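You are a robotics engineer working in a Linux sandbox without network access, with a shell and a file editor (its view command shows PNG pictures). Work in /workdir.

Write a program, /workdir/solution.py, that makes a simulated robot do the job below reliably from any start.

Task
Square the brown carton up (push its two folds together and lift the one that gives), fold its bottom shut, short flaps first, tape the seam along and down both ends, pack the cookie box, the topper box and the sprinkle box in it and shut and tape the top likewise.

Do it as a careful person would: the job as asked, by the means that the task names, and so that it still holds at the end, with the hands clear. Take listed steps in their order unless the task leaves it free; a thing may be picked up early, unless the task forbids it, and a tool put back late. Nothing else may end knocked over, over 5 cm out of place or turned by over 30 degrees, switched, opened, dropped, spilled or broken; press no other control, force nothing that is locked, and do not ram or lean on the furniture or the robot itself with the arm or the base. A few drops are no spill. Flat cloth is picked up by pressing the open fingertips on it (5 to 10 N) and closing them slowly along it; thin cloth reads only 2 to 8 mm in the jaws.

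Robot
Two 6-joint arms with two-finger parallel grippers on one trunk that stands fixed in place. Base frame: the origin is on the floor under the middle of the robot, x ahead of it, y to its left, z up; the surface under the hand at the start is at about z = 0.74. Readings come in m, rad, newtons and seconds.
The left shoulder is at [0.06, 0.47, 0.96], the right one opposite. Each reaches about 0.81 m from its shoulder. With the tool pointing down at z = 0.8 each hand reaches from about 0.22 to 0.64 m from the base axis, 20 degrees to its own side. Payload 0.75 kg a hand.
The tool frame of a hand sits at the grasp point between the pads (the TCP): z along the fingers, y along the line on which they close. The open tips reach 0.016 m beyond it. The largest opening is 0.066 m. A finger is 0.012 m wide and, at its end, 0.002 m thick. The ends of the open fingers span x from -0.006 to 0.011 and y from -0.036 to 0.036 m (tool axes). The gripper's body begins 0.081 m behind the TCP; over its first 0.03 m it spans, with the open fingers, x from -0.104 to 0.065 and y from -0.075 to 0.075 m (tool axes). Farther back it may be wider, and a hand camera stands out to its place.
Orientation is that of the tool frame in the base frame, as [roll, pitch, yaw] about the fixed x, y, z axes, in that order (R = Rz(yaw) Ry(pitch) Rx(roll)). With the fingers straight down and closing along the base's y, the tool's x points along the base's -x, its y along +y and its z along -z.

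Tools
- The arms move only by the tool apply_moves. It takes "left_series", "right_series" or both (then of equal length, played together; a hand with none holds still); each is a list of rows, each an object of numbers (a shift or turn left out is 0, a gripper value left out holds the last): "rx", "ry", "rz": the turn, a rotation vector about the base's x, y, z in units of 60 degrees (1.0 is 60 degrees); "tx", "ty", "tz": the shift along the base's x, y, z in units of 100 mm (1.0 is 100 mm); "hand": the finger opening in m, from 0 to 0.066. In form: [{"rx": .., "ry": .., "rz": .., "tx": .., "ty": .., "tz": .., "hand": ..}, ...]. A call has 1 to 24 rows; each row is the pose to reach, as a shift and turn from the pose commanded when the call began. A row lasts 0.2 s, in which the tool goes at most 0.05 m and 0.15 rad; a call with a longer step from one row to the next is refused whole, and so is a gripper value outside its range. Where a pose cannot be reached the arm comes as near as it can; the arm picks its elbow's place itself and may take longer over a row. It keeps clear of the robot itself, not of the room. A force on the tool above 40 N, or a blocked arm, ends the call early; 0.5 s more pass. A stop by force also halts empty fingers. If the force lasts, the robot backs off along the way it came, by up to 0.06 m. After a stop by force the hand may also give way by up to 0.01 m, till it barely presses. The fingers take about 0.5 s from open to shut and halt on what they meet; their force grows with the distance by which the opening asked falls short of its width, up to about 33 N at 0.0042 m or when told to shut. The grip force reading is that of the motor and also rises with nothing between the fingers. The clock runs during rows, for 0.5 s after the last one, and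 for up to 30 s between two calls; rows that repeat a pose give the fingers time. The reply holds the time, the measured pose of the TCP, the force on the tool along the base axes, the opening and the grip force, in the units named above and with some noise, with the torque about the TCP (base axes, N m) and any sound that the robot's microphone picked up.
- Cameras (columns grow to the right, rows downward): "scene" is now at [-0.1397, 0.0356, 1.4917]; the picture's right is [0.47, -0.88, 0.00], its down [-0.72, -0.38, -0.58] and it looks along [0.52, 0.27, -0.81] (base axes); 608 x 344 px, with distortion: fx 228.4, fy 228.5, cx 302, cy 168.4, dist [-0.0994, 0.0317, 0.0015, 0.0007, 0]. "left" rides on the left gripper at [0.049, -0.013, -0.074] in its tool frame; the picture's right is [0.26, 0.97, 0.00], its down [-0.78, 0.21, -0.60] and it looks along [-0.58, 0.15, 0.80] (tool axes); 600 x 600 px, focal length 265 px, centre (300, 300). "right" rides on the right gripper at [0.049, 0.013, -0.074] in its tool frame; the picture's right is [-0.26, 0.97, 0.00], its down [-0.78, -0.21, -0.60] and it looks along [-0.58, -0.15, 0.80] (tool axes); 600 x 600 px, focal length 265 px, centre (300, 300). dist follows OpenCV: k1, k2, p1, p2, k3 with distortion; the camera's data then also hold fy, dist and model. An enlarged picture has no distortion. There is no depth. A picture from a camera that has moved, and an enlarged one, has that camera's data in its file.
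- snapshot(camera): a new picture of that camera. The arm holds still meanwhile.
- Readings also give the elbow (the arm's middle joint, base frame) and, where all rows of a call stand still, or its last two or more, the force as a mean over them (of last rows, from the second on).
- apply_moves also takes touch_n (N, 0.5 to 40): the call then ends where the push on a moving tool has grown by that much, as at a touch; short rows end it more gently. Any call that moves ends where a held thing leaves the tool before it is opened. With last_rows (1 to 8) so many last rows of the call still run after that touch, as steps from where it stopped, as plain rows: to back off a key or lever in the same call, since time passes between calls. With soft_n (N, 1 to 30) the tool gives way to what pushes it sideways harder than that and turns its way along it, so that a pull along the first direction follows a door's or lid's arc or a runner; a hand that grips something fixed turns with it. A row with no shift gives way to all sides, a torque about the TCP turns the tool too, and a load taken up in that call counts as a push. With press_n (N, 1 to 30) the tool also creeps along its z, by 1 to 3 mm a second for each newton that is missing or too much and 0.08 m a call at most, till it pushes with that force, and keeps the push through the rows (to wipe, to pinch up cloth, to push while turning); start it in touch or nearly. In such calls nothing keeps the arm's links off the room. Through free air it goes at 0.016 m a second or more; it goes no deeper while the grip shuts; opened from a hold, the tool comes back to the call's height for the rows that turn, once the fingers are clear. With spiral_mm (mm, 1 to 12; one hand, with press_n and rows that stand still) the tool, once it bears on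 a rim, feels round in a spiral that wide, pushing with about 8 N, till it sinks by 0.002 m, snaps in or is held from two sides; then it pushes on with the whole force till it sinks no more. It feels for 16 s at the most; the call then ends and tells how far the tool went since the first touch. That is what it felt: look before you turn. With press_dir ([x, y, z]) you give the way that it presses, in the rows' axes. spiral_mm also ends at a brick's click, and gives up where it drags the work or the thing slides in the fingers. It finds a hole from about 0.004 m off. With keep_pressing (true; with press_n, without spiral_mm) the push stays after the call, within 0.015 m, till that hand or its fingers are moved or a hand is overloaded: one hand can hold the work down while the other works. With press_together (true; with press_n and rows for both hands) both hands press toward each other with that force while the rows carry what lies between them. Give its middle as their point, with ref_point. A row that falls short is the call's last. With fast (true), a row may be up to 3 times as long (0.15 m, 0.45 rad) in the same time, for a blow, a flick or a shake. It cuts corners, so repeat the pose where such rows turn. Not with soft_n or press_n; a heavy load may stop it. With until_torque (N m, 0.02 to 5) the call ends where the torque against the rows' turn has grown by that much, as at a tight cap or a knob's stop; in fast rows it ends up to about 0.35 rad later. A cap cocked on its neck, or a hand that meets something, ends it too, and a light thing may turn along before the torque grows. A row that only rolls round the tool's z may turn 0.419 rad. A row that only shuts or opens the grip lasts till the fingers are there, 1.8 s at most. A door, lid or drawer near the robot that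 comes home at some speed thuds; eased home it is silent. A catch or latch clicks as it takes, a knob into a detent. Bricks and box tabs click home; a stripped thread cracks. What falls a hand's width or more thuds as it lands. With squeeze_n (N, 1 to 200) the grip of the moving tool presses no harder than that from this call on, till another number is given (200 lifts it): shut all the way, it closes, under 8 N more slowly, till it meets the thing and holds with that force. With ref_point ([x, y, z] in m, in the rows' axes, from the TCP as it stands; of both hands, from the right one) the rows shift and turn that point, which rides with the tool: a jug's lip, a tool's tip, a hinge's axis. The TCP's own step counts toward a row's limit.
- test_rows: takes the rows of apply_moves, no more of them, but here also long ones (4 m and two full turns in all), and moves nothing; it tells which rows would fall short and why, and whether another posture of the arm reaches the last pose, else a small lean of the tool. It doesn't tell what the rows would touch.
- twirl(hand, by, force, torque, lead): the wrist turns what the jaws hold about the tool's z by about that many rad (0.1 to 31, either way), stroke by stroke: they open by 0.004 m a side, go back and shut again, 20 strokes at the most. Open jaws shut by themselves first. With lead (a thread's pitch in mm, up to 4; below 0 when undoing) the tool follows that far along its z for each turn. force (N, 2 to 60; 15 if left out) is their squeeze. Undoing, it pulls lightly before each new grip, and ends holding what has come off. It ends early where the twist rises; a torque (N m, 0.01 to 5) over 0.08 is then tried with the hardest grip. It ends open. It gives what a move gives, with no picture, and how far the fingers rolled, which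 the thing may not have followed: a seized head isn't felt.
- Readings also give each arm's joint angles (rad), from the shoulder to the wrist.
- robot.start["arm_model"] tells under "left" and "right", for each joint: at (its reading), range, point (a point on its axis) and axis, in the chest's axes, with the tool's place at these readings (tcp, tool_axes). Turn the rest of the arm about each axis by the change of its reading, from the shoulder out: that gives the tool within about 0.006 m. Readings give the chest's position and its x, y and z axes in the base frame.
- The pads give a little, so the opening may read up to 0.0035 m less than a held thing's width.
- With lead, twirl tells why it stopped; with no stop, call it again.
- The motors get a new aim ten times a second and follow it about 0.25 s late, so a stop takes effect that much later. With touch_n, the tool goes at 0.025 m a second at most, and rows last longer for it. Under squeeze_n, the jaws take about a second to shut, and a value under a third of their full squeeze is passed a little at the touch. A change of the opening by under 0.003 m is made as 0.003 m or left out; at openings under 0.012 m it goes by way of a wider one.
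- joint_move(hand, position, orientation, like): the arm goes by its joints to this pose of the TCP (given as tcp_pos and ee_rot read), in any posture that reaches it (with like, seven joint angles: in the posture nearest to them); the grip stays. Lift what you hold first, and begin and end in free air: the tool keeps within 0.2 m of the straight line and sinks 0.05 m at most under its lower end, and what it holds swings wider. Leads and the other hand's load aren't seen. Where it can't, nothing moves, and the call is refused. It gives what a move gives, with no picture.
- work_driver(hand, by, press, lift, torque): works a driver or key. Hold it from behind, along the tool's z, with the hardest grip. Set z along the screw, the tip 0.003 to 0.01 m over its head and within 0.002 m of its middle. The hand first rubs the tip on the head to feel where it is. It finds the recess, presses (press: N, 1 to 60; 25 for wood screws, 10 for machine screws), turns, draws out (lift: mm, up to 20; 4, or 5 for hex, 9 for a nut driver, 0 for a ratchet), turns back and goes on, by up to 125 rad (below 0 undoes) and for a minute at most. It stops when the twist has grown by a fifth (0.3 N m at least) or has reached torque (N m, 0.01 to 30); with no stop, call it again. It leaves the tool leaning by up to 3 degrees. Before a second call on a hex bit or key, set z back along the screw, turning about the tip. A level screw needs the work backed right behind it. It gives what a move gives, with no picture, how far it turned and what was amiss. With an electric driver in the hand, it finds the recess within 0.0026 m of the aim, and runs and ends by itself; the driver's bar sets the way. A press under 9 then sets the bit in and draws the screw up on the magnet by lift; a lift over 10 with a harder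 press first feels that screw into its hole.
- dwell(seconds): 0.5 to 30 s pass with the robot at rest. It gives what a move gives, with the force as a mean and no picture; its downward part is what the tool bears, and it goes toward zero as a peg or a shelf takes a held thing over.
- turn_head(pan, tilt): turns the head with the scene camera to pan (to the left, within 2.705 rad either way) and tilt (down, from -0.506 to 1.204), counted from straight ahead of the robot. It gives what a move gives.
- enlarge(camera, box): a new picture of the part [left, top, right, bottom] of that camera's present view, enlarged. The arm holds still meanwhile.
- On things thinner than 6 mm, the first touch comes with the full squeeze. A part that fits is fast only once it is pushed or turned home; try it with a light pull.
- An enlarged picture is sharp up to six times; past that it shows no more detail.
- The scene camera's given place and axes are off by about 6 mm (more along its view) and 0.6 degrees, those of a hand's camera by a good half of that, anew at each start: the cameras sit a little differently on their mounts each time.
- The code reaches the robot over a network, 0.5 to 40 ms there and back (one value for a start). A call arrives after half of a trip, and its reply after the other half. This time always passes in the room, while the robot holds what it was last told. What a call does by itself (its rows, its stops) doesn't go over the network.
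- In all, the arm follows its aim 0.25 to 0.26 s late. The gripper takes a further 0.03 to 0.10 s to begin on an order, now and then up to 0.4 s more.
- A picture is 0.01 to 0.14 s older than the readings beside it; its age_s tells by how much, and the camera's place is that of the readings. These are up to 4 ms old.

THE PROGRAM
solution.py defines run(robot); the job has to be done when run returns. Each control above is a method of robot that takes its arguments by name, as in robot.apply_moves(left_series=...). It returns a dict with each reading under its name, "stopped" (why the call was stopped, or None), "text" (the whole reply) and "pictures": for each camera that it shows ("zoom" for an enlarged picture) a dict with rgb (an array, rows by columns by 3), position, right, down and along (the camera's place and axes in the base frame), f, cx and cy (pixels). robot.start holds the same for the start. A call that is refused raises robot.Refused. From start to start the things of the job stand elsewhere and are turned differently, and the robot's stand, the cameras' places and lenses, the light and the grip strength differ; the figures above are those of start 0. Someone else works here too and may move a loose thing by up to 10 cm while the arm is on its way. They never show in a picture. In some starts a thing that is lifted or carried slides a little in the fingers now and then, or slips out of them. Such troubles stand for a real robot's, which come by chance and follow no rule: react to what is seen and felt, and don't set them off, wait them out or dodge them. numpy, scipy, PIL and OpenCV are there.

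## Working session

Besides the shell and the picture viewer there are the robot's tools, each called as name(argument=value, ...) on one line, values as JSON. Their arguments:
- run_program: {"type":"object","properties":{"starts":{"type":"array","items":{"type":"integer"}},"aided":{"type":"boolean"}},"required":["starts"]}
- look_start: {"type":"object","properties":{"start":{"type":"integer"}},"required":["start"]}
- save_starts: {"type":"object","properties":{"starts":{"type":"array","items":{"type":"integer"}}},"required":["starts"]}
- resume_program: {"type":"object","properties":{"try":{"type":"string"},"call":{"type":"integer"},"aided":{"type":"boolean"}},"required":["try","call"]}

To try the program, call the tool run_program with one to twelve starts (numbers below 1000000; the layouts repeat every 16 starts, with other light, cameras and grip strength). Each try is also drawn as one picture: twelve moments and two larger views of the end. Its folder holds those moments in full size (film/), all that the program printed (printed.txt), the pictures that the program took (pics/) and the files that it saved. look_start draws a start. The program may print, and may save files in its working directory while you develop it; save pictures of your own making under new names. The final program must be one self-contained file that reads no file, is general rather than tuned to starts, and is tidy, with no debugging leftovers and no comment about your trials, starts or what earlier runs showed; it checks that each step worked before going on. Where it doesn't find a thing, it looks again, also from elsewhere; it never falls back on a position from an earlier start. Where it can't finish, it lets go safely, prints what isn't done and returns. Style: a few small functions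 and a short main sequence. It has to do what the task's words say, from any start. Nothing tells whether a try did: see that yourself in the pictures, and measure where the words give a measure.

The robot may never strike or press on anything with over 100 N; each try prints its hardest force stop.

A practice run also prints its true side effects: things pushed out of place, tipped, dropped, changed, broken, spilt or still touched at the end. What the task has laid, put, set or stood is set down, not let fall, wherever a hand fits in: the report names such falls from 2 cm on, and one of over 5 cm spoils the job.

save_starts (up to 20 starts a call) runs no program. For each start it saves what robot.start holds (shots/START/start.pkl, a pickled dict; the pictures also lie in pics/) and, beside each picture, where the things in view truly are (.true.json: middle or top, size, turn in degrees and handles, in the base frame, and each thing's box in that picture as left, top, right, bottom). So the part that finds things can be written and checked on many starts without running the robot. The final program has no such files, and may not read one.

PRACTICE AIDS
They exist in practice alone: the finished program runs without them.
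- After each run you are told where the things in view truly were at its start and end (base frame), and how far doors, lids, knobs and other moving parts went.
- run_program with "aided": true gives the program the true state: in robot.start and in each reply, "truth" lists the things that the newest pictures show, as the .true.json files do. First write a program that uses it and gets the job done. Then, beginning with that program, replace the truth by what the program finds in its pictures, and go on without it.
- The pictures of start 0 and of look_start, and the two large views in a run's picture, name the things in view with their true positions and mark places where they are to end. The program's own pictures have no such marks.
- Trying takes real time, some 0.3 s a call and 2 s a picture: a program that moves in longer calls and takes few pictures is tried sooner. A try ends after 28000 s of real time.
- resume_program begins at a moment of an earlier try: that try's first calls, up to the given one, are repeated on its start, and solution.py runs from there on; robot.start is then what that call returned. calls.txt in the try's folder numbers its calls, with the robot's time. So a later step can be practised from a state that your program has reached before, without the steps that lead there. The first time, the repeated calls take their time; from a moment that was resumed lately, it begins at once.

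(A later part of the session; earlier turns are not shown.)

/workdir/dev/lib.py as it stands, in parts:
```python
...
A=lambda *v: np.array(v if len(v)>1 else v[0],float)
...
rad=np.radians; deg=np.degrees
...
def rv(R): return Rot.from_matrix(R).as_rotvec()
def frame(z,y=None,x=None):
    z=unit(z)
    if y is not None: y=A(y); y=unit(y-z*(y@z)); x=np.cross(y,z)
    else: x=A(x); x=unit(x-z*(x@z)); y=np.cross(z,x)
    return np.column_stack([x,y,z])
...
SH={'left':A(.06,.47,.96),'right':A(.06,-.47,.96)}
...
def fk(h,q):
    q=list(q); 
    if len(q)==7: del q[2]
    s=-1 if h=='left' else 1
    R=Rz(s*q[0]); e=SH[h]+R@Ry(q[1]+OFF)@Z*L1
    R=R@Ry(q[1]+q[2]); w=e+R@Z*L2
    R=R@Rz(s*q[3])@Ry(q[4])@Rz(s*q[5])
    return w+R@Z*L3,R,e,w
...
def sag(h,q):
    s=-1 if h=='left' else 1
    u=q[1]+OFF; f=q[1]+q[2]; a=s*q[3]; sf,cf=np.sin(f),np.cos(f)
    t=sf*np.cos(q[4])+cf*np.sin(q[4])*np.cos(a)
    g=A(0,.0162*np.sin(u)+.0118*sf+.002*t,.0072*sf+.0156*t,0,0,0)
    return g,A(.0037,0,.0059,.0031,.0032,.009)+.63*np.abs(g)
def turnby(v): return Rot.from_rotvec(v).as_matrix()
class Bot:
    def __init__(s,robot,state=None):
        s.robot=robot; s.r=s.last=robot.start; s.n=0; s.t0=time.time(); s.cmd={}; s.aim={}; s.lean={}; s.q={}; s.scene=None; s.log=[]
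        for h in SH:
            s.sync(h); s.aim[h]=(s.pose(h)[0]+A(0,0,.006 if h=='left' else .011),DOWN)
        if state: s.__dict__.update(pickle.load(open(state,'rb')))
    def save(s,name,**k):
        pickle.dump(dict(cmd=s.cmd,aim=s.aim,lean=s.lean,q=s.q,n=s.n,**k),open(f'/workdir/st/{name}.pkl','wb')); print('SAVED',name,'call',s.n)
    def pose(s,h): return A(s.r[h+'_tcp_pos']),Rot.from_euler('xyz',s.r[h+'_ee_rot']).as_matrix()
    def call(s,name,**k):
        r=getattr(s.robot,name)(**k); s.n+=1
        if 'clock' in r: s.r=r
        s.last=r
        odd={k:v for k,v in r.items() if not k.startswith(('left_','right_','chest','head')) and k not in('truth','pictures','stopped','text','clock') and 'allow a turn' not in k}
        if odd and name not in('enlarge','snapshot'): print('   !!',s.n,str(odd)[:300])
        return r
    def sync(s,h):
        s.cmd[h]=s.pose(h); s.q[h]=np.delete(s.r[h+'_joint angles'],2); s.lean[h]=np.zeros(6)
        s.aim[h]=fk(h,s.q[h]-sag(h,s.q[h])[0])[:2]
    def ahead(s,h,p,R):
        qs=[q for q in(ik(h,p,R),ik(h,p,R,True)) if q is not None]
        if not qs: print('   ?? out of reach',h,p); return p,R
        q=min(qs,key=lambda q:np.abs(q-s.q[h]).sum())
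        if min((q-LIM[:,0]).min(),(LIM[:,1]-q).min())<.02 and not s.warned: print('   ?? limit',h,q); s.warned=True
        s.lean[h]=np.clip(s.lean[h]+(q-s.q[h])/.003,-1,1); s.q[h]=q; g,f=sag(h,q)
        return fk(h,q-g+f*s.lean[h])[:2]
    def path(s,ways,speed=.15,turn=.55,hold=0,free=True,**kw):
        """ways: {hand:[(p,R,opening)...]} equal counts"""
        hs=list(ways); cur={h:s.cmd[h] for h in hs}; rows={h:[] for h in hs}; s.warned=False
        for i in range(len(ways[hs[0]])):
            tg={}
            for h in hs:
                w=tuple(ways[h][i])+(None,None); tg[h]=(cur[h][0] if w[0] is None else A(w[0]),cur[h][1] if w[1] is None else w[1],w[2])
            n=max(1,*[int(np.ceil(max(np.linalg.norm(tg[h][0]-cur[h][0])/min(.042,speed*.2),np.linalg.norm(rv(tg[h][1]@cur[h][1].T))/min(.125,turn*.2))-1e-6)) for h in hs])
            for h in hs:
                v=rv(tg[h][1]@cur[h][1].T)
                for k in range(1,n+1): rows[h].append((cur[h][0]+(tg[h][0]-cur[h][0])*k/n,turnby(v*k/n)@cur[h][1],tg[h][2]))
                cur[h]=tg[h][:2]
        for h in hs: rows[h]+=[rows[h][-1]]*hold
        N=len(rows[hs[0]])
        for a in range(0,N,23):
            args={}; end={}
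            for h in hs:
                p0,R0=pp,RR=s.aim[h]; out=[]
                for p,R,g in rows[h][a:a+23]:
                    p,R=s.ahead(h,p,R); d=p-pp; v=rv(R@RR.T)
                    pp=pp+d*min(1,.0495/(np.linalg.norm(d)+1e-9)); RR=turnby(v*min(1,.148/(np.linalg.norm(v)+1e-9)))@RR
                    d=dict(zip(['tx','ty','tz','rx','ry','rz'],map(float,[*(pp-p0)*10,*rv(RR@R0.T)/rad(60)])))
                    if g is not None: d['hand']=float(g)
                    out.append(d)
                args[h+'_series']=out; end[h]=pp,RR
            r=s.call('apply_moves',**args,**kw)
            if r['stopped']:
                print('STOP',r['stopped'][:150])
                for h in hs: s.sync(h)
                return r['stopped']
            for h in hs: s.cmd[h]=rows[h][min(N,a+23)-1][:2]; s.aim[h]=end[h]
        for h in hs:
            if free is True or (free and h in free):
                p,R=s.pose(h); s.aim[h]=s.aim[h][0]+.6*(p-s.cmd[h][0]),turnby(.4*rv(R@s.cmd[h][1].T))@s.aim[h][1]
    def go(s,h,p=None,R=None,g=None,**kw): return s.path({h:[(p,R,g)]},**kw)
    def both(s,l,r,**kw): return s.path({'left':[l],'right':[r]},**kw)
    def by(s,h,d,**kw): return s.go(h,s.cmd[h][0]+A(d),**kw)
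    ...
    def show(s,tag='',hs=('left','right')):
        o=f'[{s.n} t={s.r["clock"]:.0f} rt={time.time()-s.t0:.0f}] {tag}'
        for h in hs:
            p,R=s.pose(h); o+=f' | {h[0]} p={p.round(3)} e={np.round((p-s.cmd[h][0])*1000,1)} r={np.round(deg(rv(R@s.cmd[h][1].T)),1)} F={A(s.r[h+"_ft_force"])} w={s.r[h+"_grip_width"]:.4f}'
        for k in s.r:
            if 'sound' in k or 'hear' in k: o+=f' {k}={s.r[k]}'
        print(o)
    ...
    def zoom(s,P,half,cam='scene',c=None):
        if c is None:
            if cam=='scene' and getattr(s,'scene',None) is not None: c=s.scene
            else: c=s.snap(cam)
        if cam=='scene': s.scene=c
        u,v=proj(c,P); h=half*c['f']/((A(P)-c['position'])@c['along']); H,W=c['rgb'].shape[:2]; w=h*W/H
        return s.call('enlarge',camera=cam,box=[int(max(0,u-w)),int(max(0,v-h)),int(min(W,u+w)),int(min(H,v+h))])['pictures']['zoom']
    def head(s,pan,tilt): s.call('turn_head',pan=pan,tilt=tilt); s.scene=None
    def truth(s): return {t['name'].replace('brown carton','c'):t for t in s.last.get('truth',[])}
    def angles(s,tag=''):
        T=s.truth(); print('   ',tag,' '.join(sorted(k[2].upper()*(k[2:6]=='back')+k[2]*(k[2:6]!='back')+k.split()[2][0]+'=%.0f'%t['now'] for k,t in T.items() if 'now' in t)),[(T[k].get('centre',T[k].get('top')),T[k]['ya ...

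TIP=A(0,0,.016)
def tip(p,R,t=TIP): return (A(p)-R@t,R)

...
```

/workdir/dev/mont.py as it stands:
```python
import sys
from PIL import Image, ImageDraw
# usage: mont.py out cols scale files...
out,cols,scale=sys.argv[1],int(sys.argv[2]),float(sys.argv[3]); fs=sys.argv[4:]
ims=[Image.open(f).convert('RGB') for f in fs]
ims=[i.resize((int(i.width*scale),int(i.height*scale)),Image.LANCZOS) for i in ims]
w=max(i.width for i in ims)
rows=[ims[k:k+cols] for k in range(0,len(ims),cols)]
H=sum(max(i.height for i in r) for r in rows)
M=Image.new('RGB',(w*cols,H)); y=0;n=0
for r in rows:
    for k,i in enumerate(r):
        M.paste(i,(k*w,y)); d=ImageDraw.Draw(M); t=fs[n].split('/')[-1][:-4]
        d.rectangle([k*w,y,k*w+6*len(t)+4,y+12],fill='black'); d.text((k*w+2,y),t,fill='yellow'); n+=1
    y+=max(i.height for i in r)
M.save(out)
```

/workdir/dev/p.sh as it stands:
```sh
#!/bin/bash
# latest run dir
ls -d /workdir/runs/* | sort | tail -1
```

run_program(starts=[11], aided=true)

```text
start 11: the program ran to its end; ended at 23 s after 27 calls; force stops 0; side effects: none; picture: runs/009_start11/film.png
truly, at the start (base frame, m): cookie box middle [0.619, 0.215, 0.759], turned -132.0 degrees; brown carton inside top [0.381, 0.14, 0.818], turned -90.0 degrees; topper box middle [0.625, 0.426, 0.757], turned 88.0 degrees; sprinkle box middle [0.505, -0.179, 0.758], turned 169.0 degrees; brown carton back bottom flap middle [0.337, -0.01, 0.751], turned to 0.0 degrees (shut 90.0, open 0.0); brown carton back wall middle [0.423, -0.01, 0.751], turned to 178.0 degrees (shut 90.0, open 0.0); brown carton front bottom flap middle [0.337, 0.14, 0.742], turned to 0.0 degrees (shut 90.0, open 0.0); brown carton left bottom flap middle [0.341, 0.175, 0.748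], turned to 0.0 degrees (shut 90.0, open 0.0); brown carton back top flap middle [0.509, -0.01, 0.751], turned to 0.0 degrees (shut 90.0, open 0.0); brown carton left wall middle [0.423, 0.175, 0.748], turned to 2.0 degrees (shut 90.0, open 0.0); brown carton front top flap middle [0.509, 0.14, 0.742], turned to 0.0 degrees (shut 90.0, open 0.0); brown carton left top flap middle [0.505, 0.175, 0.748], turned to 0.0 degrees (shut 90.0, open 0.0); red tape gun middle [0.452, -0.321, 0.769], turned 10.0 degrees
truly, at the end (base frame, m): brown carton middle [0.437, 0.158, 0.742], turned -94.0 degrees; cookie box middle [0.638, 0.224, 0.759], turned -135.0 degrees; brown carton inside top [0.395, 0.161, 0.819], turned -94.0 degrees; topper box middle [0.625, 0.426, 0.757], turned 88.0 degrees; sprinkle box middle [0.505, -0.179, 0.758], turned 169.0 degrees; brown carton left wall middle [0.439, 0.193, 0.748], turned to 2.0 degrees (shut 90.0, open 0.0); brown carton left bottom flap middle [0.357, 0.199, 0.748], turned to 0.1 degrees (shut 90.0, open 0.0); brown carton left top flap middle [0.521, 0.188, 0.748], turned to 0.1 degrees (shut 90.0, open 0.0); brown carton front bottom flap middle [0.35, 0.164, 0.742], turned to -0.0 degrees (shut 90.0, open 0.0); brown carton front top flap middle [0.523, 0.152, 0.742], turned to -0.1 degrees (shut 90.0, open 0.0); brown carton right wall middle [0.424, -0.027, 0.744], turned to 2.0 degrees (shut 90.0, open 0.0); brown carton right top flap middle [0.506, -0.032, 0.744], turned to -0.1 degrees (shut 90.0, open 0.0); brown carton back wall middle [0.426, 0.009, 0.751], turned to 178.0 degrees (shut 90.0, open 0.0); brown carton right bottom flap middle [0.342, -0.021, 0.744], turned to -0.0 degrees (shut 90.0, open 0.0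); brown carton back top flap middle [0.513, 0.003, 0.751], turned to 0.5 degrees (shut 90.0, open 0.0); red tape gun middle [0.452, -0.321, 0.769], turned 10.0 degrees
truly, parts that move: brown carton back bottom flap turns from 90 (shut) to 0 (open) degrees: 0 at the start, 0 to 0.4 on the way, 0.4 at the end; brown carton back wall turns from 90 (shut) to 0 (open) degrees: 178 at the start, 178 to 178 on the way, 178 at the end; brown carton front bottom flap turns from 90 (shut) to 0 (open) degrees: 0 at the start, 0 to 0 on the way, -0 at the end; brown carton left bottom flap turns from 90 (shut) to 0 (open) degrees: 0 at the start, 0 to 0.1 on the way, 0.1 at the end; brown carton back top flap turns from 90 (shut) to 0 (open) degrees: 0 at the start, 0 to 0.5 on the way, 0.5 at the end; brown carton left wall turns from 90 (shut) to 0 (open) degrees: 2 at the start, 2 to 2 on the way, 2 at the end; brown carton front top flap turns from 90 (shut) to 0 (open) degrees: 0 at the start, -0.1 to 0 on the way, -0.1 at the end; brown carton left top flap turns from 90 (shut) to 0 (open) degrees: 0 at the start, 0 to 0.1 on the way, 0.1 at the end
9 -3.5] w=0.0400
     Bb=0 Bt=0 Bw=178 fb=0 ft=0 lb=0 lt=0 lw=2 rb=-0 [([0.43, 0.143, 0.752], -90.0, 6), ([0.388, 0.151, 0.829], -90.0, None)]
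[16 t=14 rt=36] arc30 | l p=[0.432 0.259 0.763] e=[ 8.6 12.1  1.2] r=[ 0.3 -0.3  1.5] F=[-3.8  9.4  5.5] w=0.0400 | r p=[ 0.439 -0.112  0.826] e=[ 16.  -18.   -1.7] r=[-0.8 -0.1 -1.4] F=[-0.2 -8.5 -2.5] w=0.0400
     Bb=0 Bt=0 Bw=178 fb=0 ft=0 lb=0 lt=0 lw=2 rb=-0 [([0.432, 0.145, 0.761], -89.0, 10), ([0.389, 0.158, 0.837], -89.0, None)]
[18 t=15 rt=41] arc50 | l p=[0.434 0.263 0.763] e=[11.  15.4  1. ] r=[ 0.4 -0.3  2.2] F=[-3.8 11.9  6.1] w=0.0403 | r p=[ 0.452 -0.098  0.868] e=[ 28.5 -32.2  -0. ] r=[-1.4 -0.6 -2.6] F=[ -4.1 -17.3   3.7] w=0.0400
     Bb=0 Bt=0 Bw=178 fb=0 ft=0 lb=0 lt=0 lw=2 rb=-0 rt=-0 [([0.437, 0.151, 0.774], -88.0, 17), ([0.394, 0.171, 0.847], -88.0, None)]
[20 t=17 rt=45] arc70 | l p=[0.44  0.272 0.763] e=[17.2 25.   0.8] r=[ 0.5 -0.5  4. ] F=[-3.8 15.9  7.4] w=0.0398 | r p=[ 0.472 -0.078  0.896] e=[ 49.3 -52.2   2.5] r=[-2.4 -1.  -5. ] F=[ -6.4 -25.7   6.2] w=0.0398
     Bb=0 Bt=0 Bw=178 fb=0 ft=0 lb=0 lt=0 lw=2 rb=-0 rt=-0 [([0.448, 0.163, 0.782], -85.0, 22), ([0.404, 0.188, 0.853], -85.0, None)]
   !! 22 {'stops so far': 1, 'stopped in row 4 (right hand)': 'the arm was blocked (hand on something outside); the commanded pose is now the measured one'}
STOP stopped in row 4 (right hand): the arm was blocked (hand on something outside); the commanded pose is now the measured one
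[22 t=18 rt=50] arc90 | l p=[0.444 0.279 0.763] e=[21.  32.   1.2] r=[ 0.5 -0.5  5.2] F=[-1.7  2.2  4.3] w=0.0398 | r p=[ 0.487 -0.074  0.893] e=[0. 0. 0.] r=[0. 0. 0.] F=[ 7.4  5.7 -0.3] w=0.0398
     Bb=0 Bt=0 Bw=178 fb=0 ft=0 lb=0 lt=0 lw=2 rb=-0 rt=-0 [([0.455, 0.17, 0.781], -83.0, 21), ([0.41, 0.192, 0.853], -83.0, None)]
   !! 24 {'stops so far': 1}
[24 t=20 rt=56] back | l p=[0.446 0.284 0.763] e=[22.7 36.8  1. ] r=[ 0.6 -0.5  5.5] F=[-0.6  4.6  4.1] w=0.0403 | r p=[ 0.441 -0.053  0.927] e=[ 18.2 -19.3  11.5] r=[-0.1 -0.8 -1.8] F=[ 6.9 -3.9  4.2] w=0.0398
     Bb=0 Bt=0 Bw=178 fb=0 ft=0 lb=0 lt=0 lw=2 rb=-0 rt=-0 rw=2 [([0.402, 0.212, 0.86], -91.0, None)]
   !! 26 {'stops so far': 1}
[26 t=23 rt=62] back | l p=[0.444 0.279 0.763] e=[21.  31.6  1.3] r=[ 0.4 -0.5  5.2] F=[-0.1  0.6  0.8] w=0.0400 | r p=[ 0.419 -0.13   0.941] e=[-4.4  3.7  5.4] r=[ 0.9 -0.1  0.7] F=[4.6 4.6 0.3] w=0.0400
     Bb=0 Bt=0 Bw=178 fb=-0 ft=-0 lb=0 lt=0 lw=2 rb=-0 [([0.437, 0.158, 0.742], -94.0, 0), ([0.395, 0.161, 0.819], -94.0, None)]
```

```bash
cd /workdir; D=$(dev/p.sh); head -16 $D/printed.txt | cut -c1-230; python3 dev/mont.py v/a.png 3 1 $(ls $D/pics/*zoom.png)
```

```text
0.7469686711707039 0.7435468848400889
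[6 t=9 rt=16] in | l p=[0.426 0.26  0.763] e=[3.  0.7 0.5] r=[-0.  -0.3  0.5] F=[-4.1  1.8  2.5] w=0.0400 | r p=[ 0.425 -0.119  0.762] e=[ 2.3 -0.8  0.5] r=[ 0.1 -0.1 -0.3] F=[-3.7 -5.6  1.6] w=0.0400
[7 t=9 rt=19] in | l p=[0.427 0.26  0.763] e=[4.1 4.4 1. ] r=[ 0.1 -0.2  0.8] F=[-4.1  4.4  3.1] w=0.0400 | r p=[ 0.427 -0.118  0.76 ] e=[ 4.2 -4.1 -1. ] r=[-0.2 -0.1 -0.4] F=[-4.4 -6.6  1. ] w=0.0400
     Bb=0 Bt=0 Bw=178 fb=0 ft=0 lb=0 lt=0 lw=2 [([0.383, 0.144, 0.819], -91.0, None)]
[8 t=10 rt=21] in | l p=[0.429 0.26  0.763] e=[5.7 8.4 0.9] r=[ 0.1 -0.2  1.1] F=[-4.9  6.3  4.8] w=0.0403 | r p=[ 0.428 -0.118  0.759] e=[ 5.3 -8.  -1.7] r=[-0.5  0.  -0.5] F=[-4.7 -9.2  2.8] w=0.0400
     Bb=0 Bt=0 Bw=178 fb=0 ft=0 lb=0 lt=0 lw=2 [([0.384, 0.144, 0.818], -91.0, None)]
[9 t=11 rt=23] in | l p=[0.43  0.26  0.763] e=[ 7.3 12.3  1.1] r=[ 0.3 -0.2  1.4] F=[-4.8  8.5  5.1] w=0.0403 | r p=[ 0.429 -0.118  0.759] e=[  6.4 -11.7  -1.8] r=[-0.9  0.3 -0.6] F=[ -6.4 -12.1   4.4] w=0.0396
     Bb=0 Bt=0 Bw=178 fb=0 ft=0 lb=0 lt=0 lw=2 [([0.385, 0.144, 0.818], -91.0, None)]
[12 t=12 rt=28] arc8 | l p=[0.431 0.259 0.763] e=[ 8.1 12.1  1.2] r=[ 0.3 -0.3  1.5] F=[-5.2  8.5  4.9] w=0.0403 | r p=[ 0.431 -0.117  0.777] e=[  8.  -10.5  -2.9] r=[-0.8 -0.  -0.3] F=[ 3.1 -3.  -3.3] w=0.0400
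     Bb=0 Bt=0 Bw=178 fb=0 ft=0 lb=0 lt=0 lw=2 rb=-0 [([0.429, 0.143, 0.747], -90.0, 3), ([0.387, 0.147, 0.823], -90.0, None)]
[14 t=13 rt=32] arc16 | l p=[0.431 0.259 0.763] e=[ 8.4 11.8  1.2] r=[ 0.3 -0.3  1.4] F=[-3.6  8.6  4.1] w=0.0403 | r p=[ 0.433 -0.116  0.796] e=[ 10.  -11.5  -2.6] r=[-0.7 -0.2 -0.6] F=[ 2.  -5.9 -3.5] w=0.0400
     Bb=0 Bt=0 Bw=178 fb=0 ft=0 lb=0 lt=0 lw=2 rb=-0 [([0.43, 0.143, 0.752], -90.0, 6), ([0.388, 0.151, 0.829], -90.0, None)]
[16 t=14 rt=36] arc30 | l p=[0.432 0.259 0.763] e=[ 8.6 12.1  1.2] r=[ 0.3 -0.3  1.5] F=[-3.8  9.4  5.5] w=0.0400 | r p=[ 0.439 -0.112  0.826] e=[ 16.  -18.   -1.7] r=[-0.8 -0.1 -1.4] F=[-0.2 -8.5 -2.5] w=0.0400
     Bb=0 Bt=0 Bw=178 fb=0 ft=0 lb=0 lt=0 lw=2 rb=-0 [([0.432, 0.145, 0.761], -89.0, 10), ([0.389, 0.158, 0.837], -89.0, None)]
[18 t=15 rt=41] arc50 | l p=[0.434 0.263 0.763] e=[11.  15.4  1. ] r=[ 0.4 -0.3  2.2] F=[-3.8 11.9  6.1] w=0.0403 | r p=[ 0.452 -0.098  0.868] e=[ 28.5 -32.2  -0. ] r=[-1.4 -0.6 -2.6] F=[ -4.1 -17.3   3.7] w=0.0400
     Bb=0 Bt=0 Bw=178 fb=0 ft=0 lb=0 lt=0 lw=2 rb=-0 rt=-0 [([0.437, 0.151, 0.774], -88.0, 17), ([0.394, 0.171, 0.847], -88.0, None)]
```

View /workdir/v/a.png

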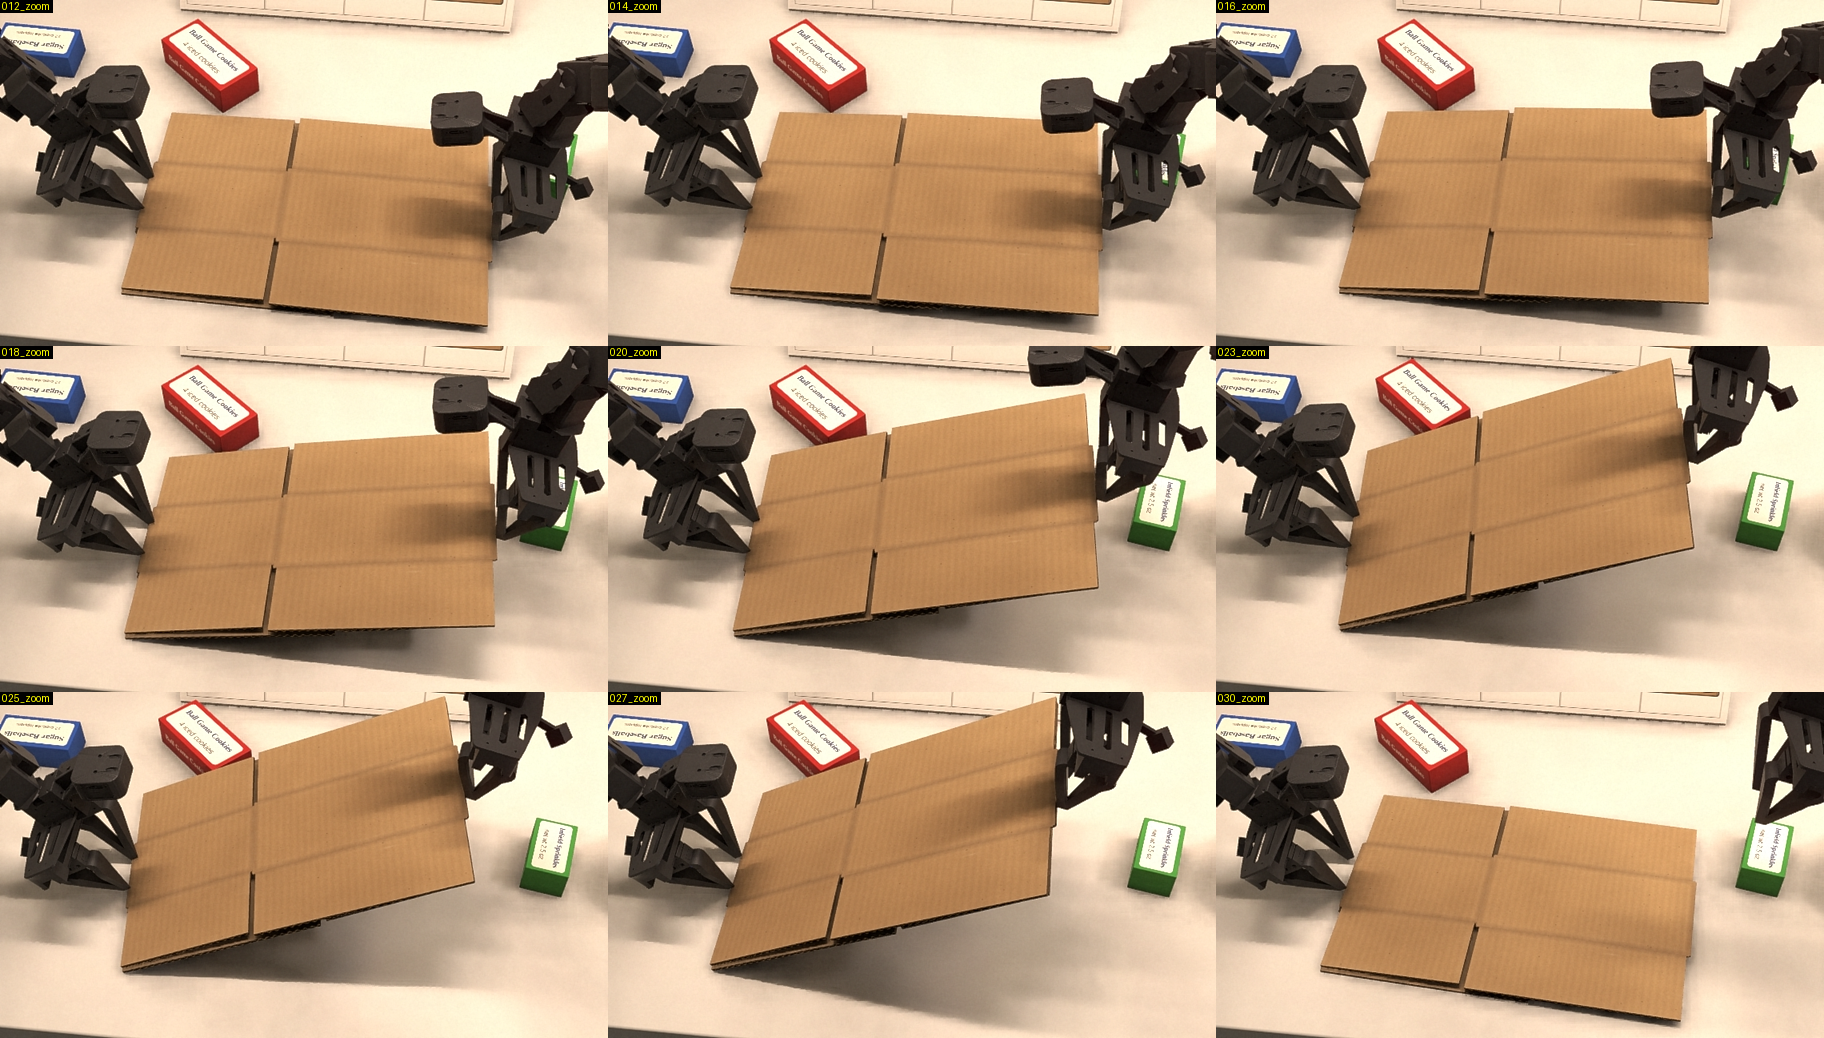

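```bash
cd /workdir; python3 - <<'E'
s=open('dev/lib.py').read()
s=s.replace("def turnby(v)",'''KJ=A(55,265,227,10.4,37,10.4)
def jac(h,q):
    J=np.zeros((6,6)); p,R,_,_=fk(h,q)
    for i in range(6):
        d=np.zeros(6); d[i]=1e-5; p2,R2,_,_=fk(h,q+d); J[:3,i]=(p2-p)/1e-5; J[3:,i]=rv(R2@R.T)/1e-5
    return J
def turnby(v)''')
s=s.replace("s.scene=None; s.log=[]","s.scene=None; s.log=[]; s.push={h:np.zeros(3) for h in SH}")
s=s.replace("def ahead(s,h,p,R):","def ahead(s,h,p,R,F):")
s=s.replace("        return fk(h,q-g+f*s.lean[h])[:2]","        if np.any(F): g=g-jac(h,q)[:3].T@F/KJ\n        return fk(h,q-g+f*s.lean[h])[:2]")
s=s.replace("hs=list(ways); cur={h:s.cmd[h] for h in hs}","hs=list(ways); cur={h:tuple(s.cmd[h])+(s.push[h],) for h in hs}")
s=s.replace("w=tuple(ways[h][i])+(None,None); tg[h]=(cur[h][0] if w[0] is None else A(w[0]),cur[h][1] if w[1] is None else w[1],w[2])","w=tuple(ways[h][i])+(None,None,None); tg[h]=(cur[h][0] if w[0] is None else A(w[0]),cur[h][1] if w[1] is None else w[1],w[2],cur[h][2] if w[3] is None else A(w[3]))")
s=s.replace("/min(.125,turn*.2))-1e-6))","/min(.125,turn*.2),np.linalg.norm(tg[h][3]-cur[h][2])/4)-1e-6))")
s=s.replace("@cur[h][1],tg[h][2]))","@cur[h][1],tg[h][2],cur[h][2]+(tg[h][3]-cur[h][2])*k/n))")
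s=s.replace("cur[h]=tg[h][:2]","cur[h]=tg[h][:2]+tg[h][3:]")
s=s.replace("for p,R,g in rows[h][a:a+23]:","for p,R,g,F in rows[h][a:a+23]:").replace("s.ahead(h,p,R);","s.ahead(h,p,R,F);")
s=s.replace("s.aim[h]=end[h]","s.aim[h]=end[h]; s.push[h]=rows[h][min(N,a+23)-1][3]")
s=s.replace("s.lean[h]=np.zeros(6)\n        s.aim[h]=fk(h,s.q[h]-sag(h,s.q[h])[0])[:2]","s.lean[h]=np.zeros(6)\n        s.aim[h]=s.pose(h); s.push[h]=np.zeros(3)")
s=s.replace("def go(s,h,p=None,R=None,g=None,**kw): return s.path({h:[(p,R,g)]},**kw)","def go(s,h,p=None,R=None,g=None,F=None,**kw): return s.path({h:[(p,R,g,F)]},**kw)")
s=s.replace("q=s.q,n=s.n,","q=s.q,n=s.n,push=s.push,")
s=s.replace("and 'allow a turn' not in k}","and 'allow a turn' not in k and 'stop' not in k}")
open('dev/lib.py','w').write(s)
E
cat > solution.py <<'E'
import sys; sys.path.insert(0,'/workdir/dev')
from lib import *
def run(robot):
    b=Bot(robot); b.head(0.1,.95)
    C=A(.423,.07,.8); x=.423; yl=.25; yr=-.12
    for n,(tl,tr,dl,dr) in enumerate([(12,30,.001,.001),(0,0,.001,.002),(12,15,.001,.004),(-12,-12,.001,.002)]):
        RL=frame((0,-np.sin(rad(tl)),-np.cos(rad(tl))),X); RR=frame((0,np.sin(rad(tr)),-np.cos(rad(tr))),-X)
        T=A(-.006,0,.016)
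        P=lambda y,z,R:tip((x,y,z),R,T)
        b.both(P(yl+.012,.82,RL)+(.04,),P(yr-.012,.82,RR)+(.04,),speed=.22)
        b.both(P(yl+.012,.765,RL),P(yr-.012,.765,RR))
        b.both(P(yl+.012,.738+max(0,.017*np.sin(rad(tl))),RL),P(yr-.012,.738+max(0,.017*np.sin(rad(tr))),RR),free=False)
        zl,zr=[(b.pose(h)[0]+b.pose(h)[1]@T)[2] for h in SH]; print('VAR',tl,tr,zl,zr); zl+=dl; zr+=dr
        b.both(P(yl+.012,zl,RL),P(yr-.012,zr,RR),free=False)
        b.both(P(yl+.002,zl,RL),P(yr-.002,zr,RR),speed=.05,free=False)
        for F in (8,20,30):
            b.both((None,None,None,(0,-F,0)),(None,None,None,(0,F,0)),free=False); b.show(F); b.angles()
            if F==8 and n<2:
                for h in SH: b.zoom(b.pose(h)[0]+b.pose(h)[1]@TIP,.03,h)
        b.zoom(C,.17)
        b.by('right',(0,0,.012),free=False); b.show('lift'); b.angles()
        b.by('right',(0,0,-.012),free=False)
        b.both((None,None,None,(0,0,0)),(None,None,None,(0,0,0)),free=False)
        b.both(P(yl+.015,zl+.002,RL),P(yr-.015,zr+.002,RR),speed=.05)
        b.both(P(yl+.015,.8,RL),P(yr-.015,.8,RR))
        c=b.truth()['c inside']['top']; x=c[0]+.042; yl=c[1]+.11; yr=c[1]-.26
E
```

```text
(no output)
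```

run_program(starts=[11], aided=true)

```text
start 11: the program ran to its end; ended at 57 s after 66 calls; force stops 0; side effects: none; picture: runs/010_start11/film.png
truly, at the start (base frame, m): cookie box middle [0.619, 0.215, 0.759], turned -132.0 degrees; brown carton inside top [0.381, 0.14, 0.818], turned -90.0 degrees; topper box middle [0.625, 0.426, 0.757], turned 88.0 degrees; sprinkle box middle [0.505, -0.179, 0.758], turned 169.0 degrees; brown carton back bottom flap middle [0.337, -0.01, 0.751], turned to 0.0 degrees (shut 90.0, open 0.0); brown carton back wall middle [0.423, -0.01, 0.751], turned to 178.0 degrees (shut 90.0, open 0.0); brown carton front bottom flap middle [0.337, 0.14, 0.742], turned to 0.0 degrees (shut 90.0, open 0.0); brown carton left bottom flap middle [0.341, 0.175, 0.748], turned to 0.0 degrees (shut 90.0, open 0.0); brown carton back top flap middle [0.509, -0.01, 0.751], turned to 0.0 degrees (shut 90.0, open 0.0); brown carton left wall middle [0.423, 0.175, 0.748], turned to 2.0 degrees (shut 90.0, open 0.0); brown carton front top flap middle [0.509, 0.14, 0.742], turned to 0.0 degrees (shut 90.0, open 0.0); brown carton left top flap middle [0.505, 0.175, 0.748], turned to 0.0 degrees (shut 90.0, open 0.0); red tape gun middle [0.452, -0.321, 0.769], turned 10.0 degrees
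truly, at the end (base frame, m): brown carton middle [0.452, 0.105, 0.742], turned -90.0 degrees; cookie box middle [0.641, 0.221, 0.759], turned -128.0 degrees; brown carton inside top [0.41, 0.106, 0.818], turned -90.0 degrees; topper box middle [0.625, 0.426, 0.757], turned 88.0 degrees; sprinkle box middle [0.536, -0.19, 0.758], turned 170.0 degrees; brown carton left wall middle [0.452, 0.141, 0.748], turned to 2.0 degrees (shut 90.0, open 0.0); brown carton right wall middle [0.452, -0.08, 0.744], turned to 2.0 degrees (shut 90.0, open 0.0); brown carton left top flap middle [0.534, 0.14, 0.749], turned to -1.1 degrees (shut 90.0, open 0.0); brown carton left bottom flap middle [0.37, 0.141, 0.748], turned to -0.0 degrees (shut 90.0, open 0.0); red tape gun middle [0.452, -0.321, 0.769], turned 10.0 degrees; brown carton back wall middle [0.452, -0.044, 0.751], turned to 178.0 degrees (shut 90.0, open 0.0); brown carton right bottom flap middle [0.369, -0.079, 0.744], turned to 0.2 degrees (shut 90.0, open 0.0); brown carton front top flap middle [0.538, 0.105, 0.743], turned to 1.2 degrees (shut 90.0, open 0.0); brown carton back top flap middle [0.538, -0.045, 0.751], turned to -0.6 degrees (shut 90.0, open 0.0); brown carton front bottom flap middle [0.366, 0.106, 0.742], turned to 0.3 degrees (shut 90.0, open 0.0); brown carton back bottom flap middle [0.365, -0.044, 0.751], turned to 0.1 degrees (shut 90.0, open 0.0)
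truly, parts that move: brown carton back bottom flap turns from 90 (shut) to 0 (open) degrees: 0 at the start, 0 to 0.1 on the way, 0.1 at the end; brown carton back wall turns from 90 (shut) to 0 (open) degrees: 178 at the start, 176.1 to 178 on the way, 178 at the end; brown carton front bottom flap turns from 90 (shut) to 0 (open) degrees: 0 at the start, 0 to 0.3 on the way, 0.3 at the end; brown carton left bottom flap turns from 90 (shut) to 0 (open) degrees: 0 at the start, -0.1 to 0 on the way, -0 at the end; brown carton back top flap turns from 90 (shut) to 0 (open) degrees: 0 at the start, -0.6 to 0 on the way, -0.6 at the end; brown carton left wall turns from 90 (shut) to 0 (open) degrees: 2 at the start, 2 to 3.9 on the way, 2 at the end; brown carton front top flap turns from 90 (shut) to 0 (open) degrees: 0 at the start, 0 to 1.2 on the way, 1.2 at the end; brown carton left top flap turns from 90 (shut) to 0 (open) degrees: 0 at the start, -1.1 to 0 on the way, -1.1 at the end
 e=[0. 0. 0.] r=[0. 0. 0.] F=[-2.4 -1.8  0.8] w=0.0400
     Bb=0 Bt=-0 Bw=178 fb=0 ft=1 lb=0 lt=-1 lw=2 rb=0 rw=2 [([0.454, 0.14, 0.742], -91.0, 0), ([0.411, 0.141, 0.819], -91.0, None)]
[46 t=39 rt=104] 30 | l p=[0.408 0.134 0.787] e=[ -47.6 -123.5   26.2] r=[-12.7   4.1   2.9] F=[ 1.9 -0.4 -1.8] w=0.0400 | r p=[0.372 0.001 0.806] e=[-82.3 126.8  40.5] r=[14.   5.6 -0.5] F=[ 0.7  0.4 -2.5] w=0.0400
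     Bb=0 Bt=-0 Bw=178 fb=0 ft=1 lb=0 lt=-1 lw=2 rb=0 rw=2 [([0.457, 0.109, 0.742], -85.0, 0), ([0.415, 0.105, 0.818], -85.0, None)]
[48 t=39 rt=107] lift | l p=[0.408 0.134 0.787] e=[ -47.6 -123.7   26.5] r=[-12.8   4.2   3. ] F=[-0.6  1.3 -2.3] w=0.0400 | r p=[0.372 0.003 0.822] e=[-82.9 128.9  44.1] r=[14.6  6.2 -1.1] F=[ 0.8 -0.1 -4.2] w=0.0400
     Bb=0 Bt=-0 Bw=178 fb=0 ft=1 lb=0 lt=-1 lw=2 rb=0 rw=2 [([0.457, 0.109, 0.742], -85.0, 0), ([0.415, 0.105, 0.818], -85.0, None)]
VAR -12 -12 0.739603307092407 0.738303307092407
[58 t=50 rt=127] 8 | l p=[0.459 0.218 0.76 ] e=[ 2.4 -1.7  2.1] r=[-2.2  0.5  3.6] F=[ 0.3 16.  10.6] w=0.0398 | r p=[ 0.456 -0.157  0.756] e=[-1.5  2.1 -0.9] r=[ 1.8  1.5 -1.8] F=[  0.2 -17.4   9. ] w=0.0400
     Bb=0 Bt=-0 Bw=178 fb=0 ft=1 lb=0 lt=-1 lw=2 rb=0 rw=2 [([0.457, 0.105, 0.742], -85.0, 0), ([0.415, 0.101, 0.818], -85.0, None)]
STOP stopped in row 3 (left hand): the arm was blocked (hand on something outside); the commanded pose is now the measured one
[59 t=51 rt=130] 20 | l p=[0.46  0.214 0.76 ] e=[0. 0. 0.] r=[0. 0. 0.] F=[ 0.3 -0.2  0.4] w=0.0400 | r p=[ 0.456 -0.157  0.757] e=[0. 0. 0.] r=[0. 0. 0.] F=[-2.2 -1.4  1.6] w=0.0398
     Bb=0 Bt=-0 Bw=178 fb=0 ft=1 lb=-0 lt=-1 lw=2 rb=0 rw=2 [([0.449, 0.103, 0.742], -90.0, 0), ([0.407, 0.103, 0.818], -90.0, None)]
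STOP stopped in row 6 (left hand): the arm was blocked (hand on something outside); the commanded pose is now the measured one
[60 t=53 rt=133] 30 | l p=[0.464 0.22  0.761] e=[0. 0. 0.] r=[0. 0. 0.] F=[-1.1  1.6  0.6] w=0.0400 | r p=[ 0.457 -0.156  0.759] e=[0. 0. 0.] r=[0. 0. 0.] F=[-1.3 -0.6  0.2] w=0.0400
     Bb=0 Bt=-1 Bw=178 fb=0 ft=1 lb=-0 lt=-1 lw=2 rb=0 rw=2 [([0.452, 0.105, 0.742], -90.0, 0), ([0.41, 0.106, 0.818], -90.0, None)]
[62 t=54 rt=135] lift | l p=[0.465 0.22  0.761] e=[0.2 0.4 0. ] r=[ 0.2 -0.1 -0.2] F=[-1.8  1.5  0. ] w=0.0400 | r p=[ 0.46  -0.155  0.779] e=[2.8 0.9 8.4] r=[ 0.3 -0.7  0.1] F=[ 0.4 -0.1 -2.6] w=0.0400
     Bb=0 Bt=-1 Bw=178 fb=0 ft=1 lb=-0 lt=-1 lw=2 rb=0 rw=2 [([0.452, 0.105, 0.742], -90.0, 0), ([0.41, 0.106, 0.818], -90.0, None)]
```

```bash
cd /workdir; D=$(dev/p.sh); head -28 $D/printed.txt | cut -c1-200; python3 dev/mont.py v/a.png 4 .75 $(ls $D/pics/*zoom.png)
```

```text
VAR 12 30 0.7438119264614276 0.7481489066011315
[7 t=9 rt=21] 8 | l p=[0.424 0.256 0.761] e=[ 1.  -5.1  1.6] r=[-1.7  0.7  2.9] F=[-1.3 14.7  2.8] w=0.0400 | r p=[ 0.423 -0.128  0.761] e=[0.4 7.2 1.3] r=[ 1.2  0.7 -1.5] F=[ -2.5 -15.6   4. ] w=0.04
     Bb=0 Bt=0 Bw=178 fb=0 ft=0 lb=0 lt=0 lw=2 [([0.379, 0.142, 0.819], -92.0, None)]
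STOP stopped in row 3 (left hand): the arm was blocked (hand on something outside); the commanded pose is now the measured one
[12 t=11 rt=32] 20 | l p=[0.426 0.254 0.761] e=[0. 0. 0.] r=[0. 0. 0.] F=[-0.9  0.1 -0.5] w=0.0400 | r p=[ 0.432 -0.135  0.762] e=[0. 0. 0.] r=[0. 0. 0.] F=[-2.  -1.8  1.5] w=0.0398
     Bb=0 Bt=0 Bw=176 fb=0 ft=0 lb=0 lt=0 lw=4 rb=-0 rt=-0 rw=4 [([0.426, 0.137, 0.742], -90.0, 0), ([0.384, 0.136, 0.819], -90.0, None)]
STOP stopped in row 7 (right hand): the arm was blocked (hand on something outside); the commanded pose is now the measured one
[13 t=12 rt=38] 30 | l p=[0.432 0.25  0.766] e=[0. 0. 0.] r=[0. 0. 0.] F=[-0.4  0.3 -0.6] w=0.0400 | r p=[ 0.448 -0.143  0.769] e=[0. 0. 0.] r=[0. 0. 0.] F=[-0.9 -1.9  0.1] w=0.0400
     Bb=0 Bt=0 Bw=176 fb=0 ft=0 lb=0 lt=0 lw=4 rb=-0 rt=-0 rw=4 [([0.437, 0.132, 0.748], -88.0, 3), ([0.398, 0.13, 0.826], -88.0, None)]
[16 t=13 rt=43] lift | l p=[0.432 0.251 0.766] e=[-0.1  0.1  0. ] r=[ 0.1  0.  -0. ] F=[-1.4  0.  -0.6] w=0.0400 | r p=[ 0.45  -0.141  0.788] e=[2. 2. 7.] r=[ 0.6 -0.6  0. ] F=[ 1.1  1.  -2.9] w=0.040
     Bb=0 Bt=0 Bw=178 fb=0 ft=0 lb=0 lt=0 lw=2 rb=0 rt=-0 rw=2 [([0.436, 0.132, 0.742], -87.0, 0), ([0.394, 0.13, 0.818], -87.0, None)]
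VAR 0 0 0.7401820923192141 0.7404241482280264
[26 t=22 rt=63] 8 | l p=[0.438 0.244 0.759] e=[ 2.  -4.1  2.1] r=[-2.   0.7  3.5] F=[-3.  16.9  4.4] w=0.0403 | r p=[ 0.43 -0.13  0.76] e=[-6.2  8.2  1.4] r=[ 2.   1.4 -1.2] F=[ -1.3 -14.9   3.4] w=0.
     Bb=0 Bt=0 Bw=178 fb=0 ft=0 lb=0 lt=0 lw=2 rb=0 rt=-0 rw=2 [([0.436, 0.13, 0.742], -88.0, 0), ([0.394, 0.129, 0.819], -88.0, None)]
STOP stopped in row 3 (left hand): the arm was blocked (hand on something outside); the commanded pose is now the measured one
[31 t=24 rt=72] 20 | l p=[0.445 0.249 0.759] e=[0. 0. 0.] r=[0. 0. 0.] F=[-0.5  0.6  2.8] w=0.0398 | r p=[ 0.427 -0.127  0.758] e=[0. 0. 0.] r=[0. 0. 0.] F=[-1.  -2.8 -0.6] w=0.0400
     Bb=0 Bt=0 Bw=178 fb=0 ft=0 lb=0 lt=0 lw=2 rb=0 rw=2 [([0.441, 0.135, 0.742], -90.0, 0), ([0.399, 0.134, 0.818], -90.0, None)]
STOP stopped in row 6 (left hand): the arm was blocked (hand on something outside); the commanded pose is now the measured one
[32 t=25 rt=77] 30 | l p=[0.455 0.258 0.762] e=[0. 0. 0.] r=[0. 0. 0.] F=[-1.2  0.1 -0.4] w=0.0400 | r p=[ 0.425 -0.122  0.76 ] e=[0. 0. 0.] r=[0. 0. 0.] F=[-1.7 -1.2 -0.1] w=0.0400
     Bb=0 Bt=-0 Bw=178 fb=0 ft=1 lb=0 lt=-1 lw=2 rb=0 rw=2 [([0.447, 0.139, 0.743], -91.0, 1), ([0.405, 0.139, 0.82], -91.0, None)]
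[34 t=26 rt=80] lift | l p=[0.455 0.258 0.762] e=[-0.3  0.  -0.1] r=[ 0.1  0.  -0.1] F=[-1.4  0.8  0.2] w=0.0400 | r p=[ 0.427 -0.121  0.78 ] e=[1.4 1.2 7.8] r=[ 0.4 -0.4 -0.1] F=[ 1.3  1.1 -1.9] w=0.
     Bb=0 Bt=-0 Bw=178 fb=0 ft=1 lb=0 lt=-1 lw=2 rb=0 rw=2 [([0.447, 0.139, 0.742], -91.0, 0), ([0.405, 0.14, 0.818], -91.0, None)]
VAR 12 15 0.743584226692401 0.7450200210174842
[44 t=35 rt=96] 8 | l p=[0.45  0.254 0.76 ] e=[ 3.3 -6.8  1.2] r=[-2.1  0.7  2.9] F=[-1.5 14.4  2. ] w=0.0400 | r p=[ 0.447 -0.123  0.765] e=[0.  8.8 2.2] r=[ 2.   1.  -1.7] F=[ -2.4 -17.2   3.1] w=0.
     Bb=0 Bt=-0 Bw=178 fb=0 ft=1 lb=0 lt=-1 lw=2 rb=0 rw=2 [([0.447, 0.139, 0.742], -92.0, 0), ([0.405, 0.141, 0.819], -92.0, None)]
STOP stopped in row 3 (left hand): the arm was blocked (hand on something outside); the commanded pose is now the measured one
[45 t=36 rt=100] 20 | l p=[0.455 0.258 0.76 ] e=[0. 0. 0.] r=[0. 0. 0.] F=[ 0.2  0.8 -1.1] w=0.0400 | r p=[ 0.454 -0.126  0.766] e=[0. 0. 0.] r=[0. 0. 0.] F=[-2.4 -1.8  0.8] w=0.0400
     Bb=0 Bt=-0 Bw=178 fb=0 ft=1 lb=0 lt=-1 lw=2 rb=0 rw=2 [([0.454, 0.14, 0.742], -91.0, 0), ([0.411, 0.141, 0.819], -91.0, None)]
```

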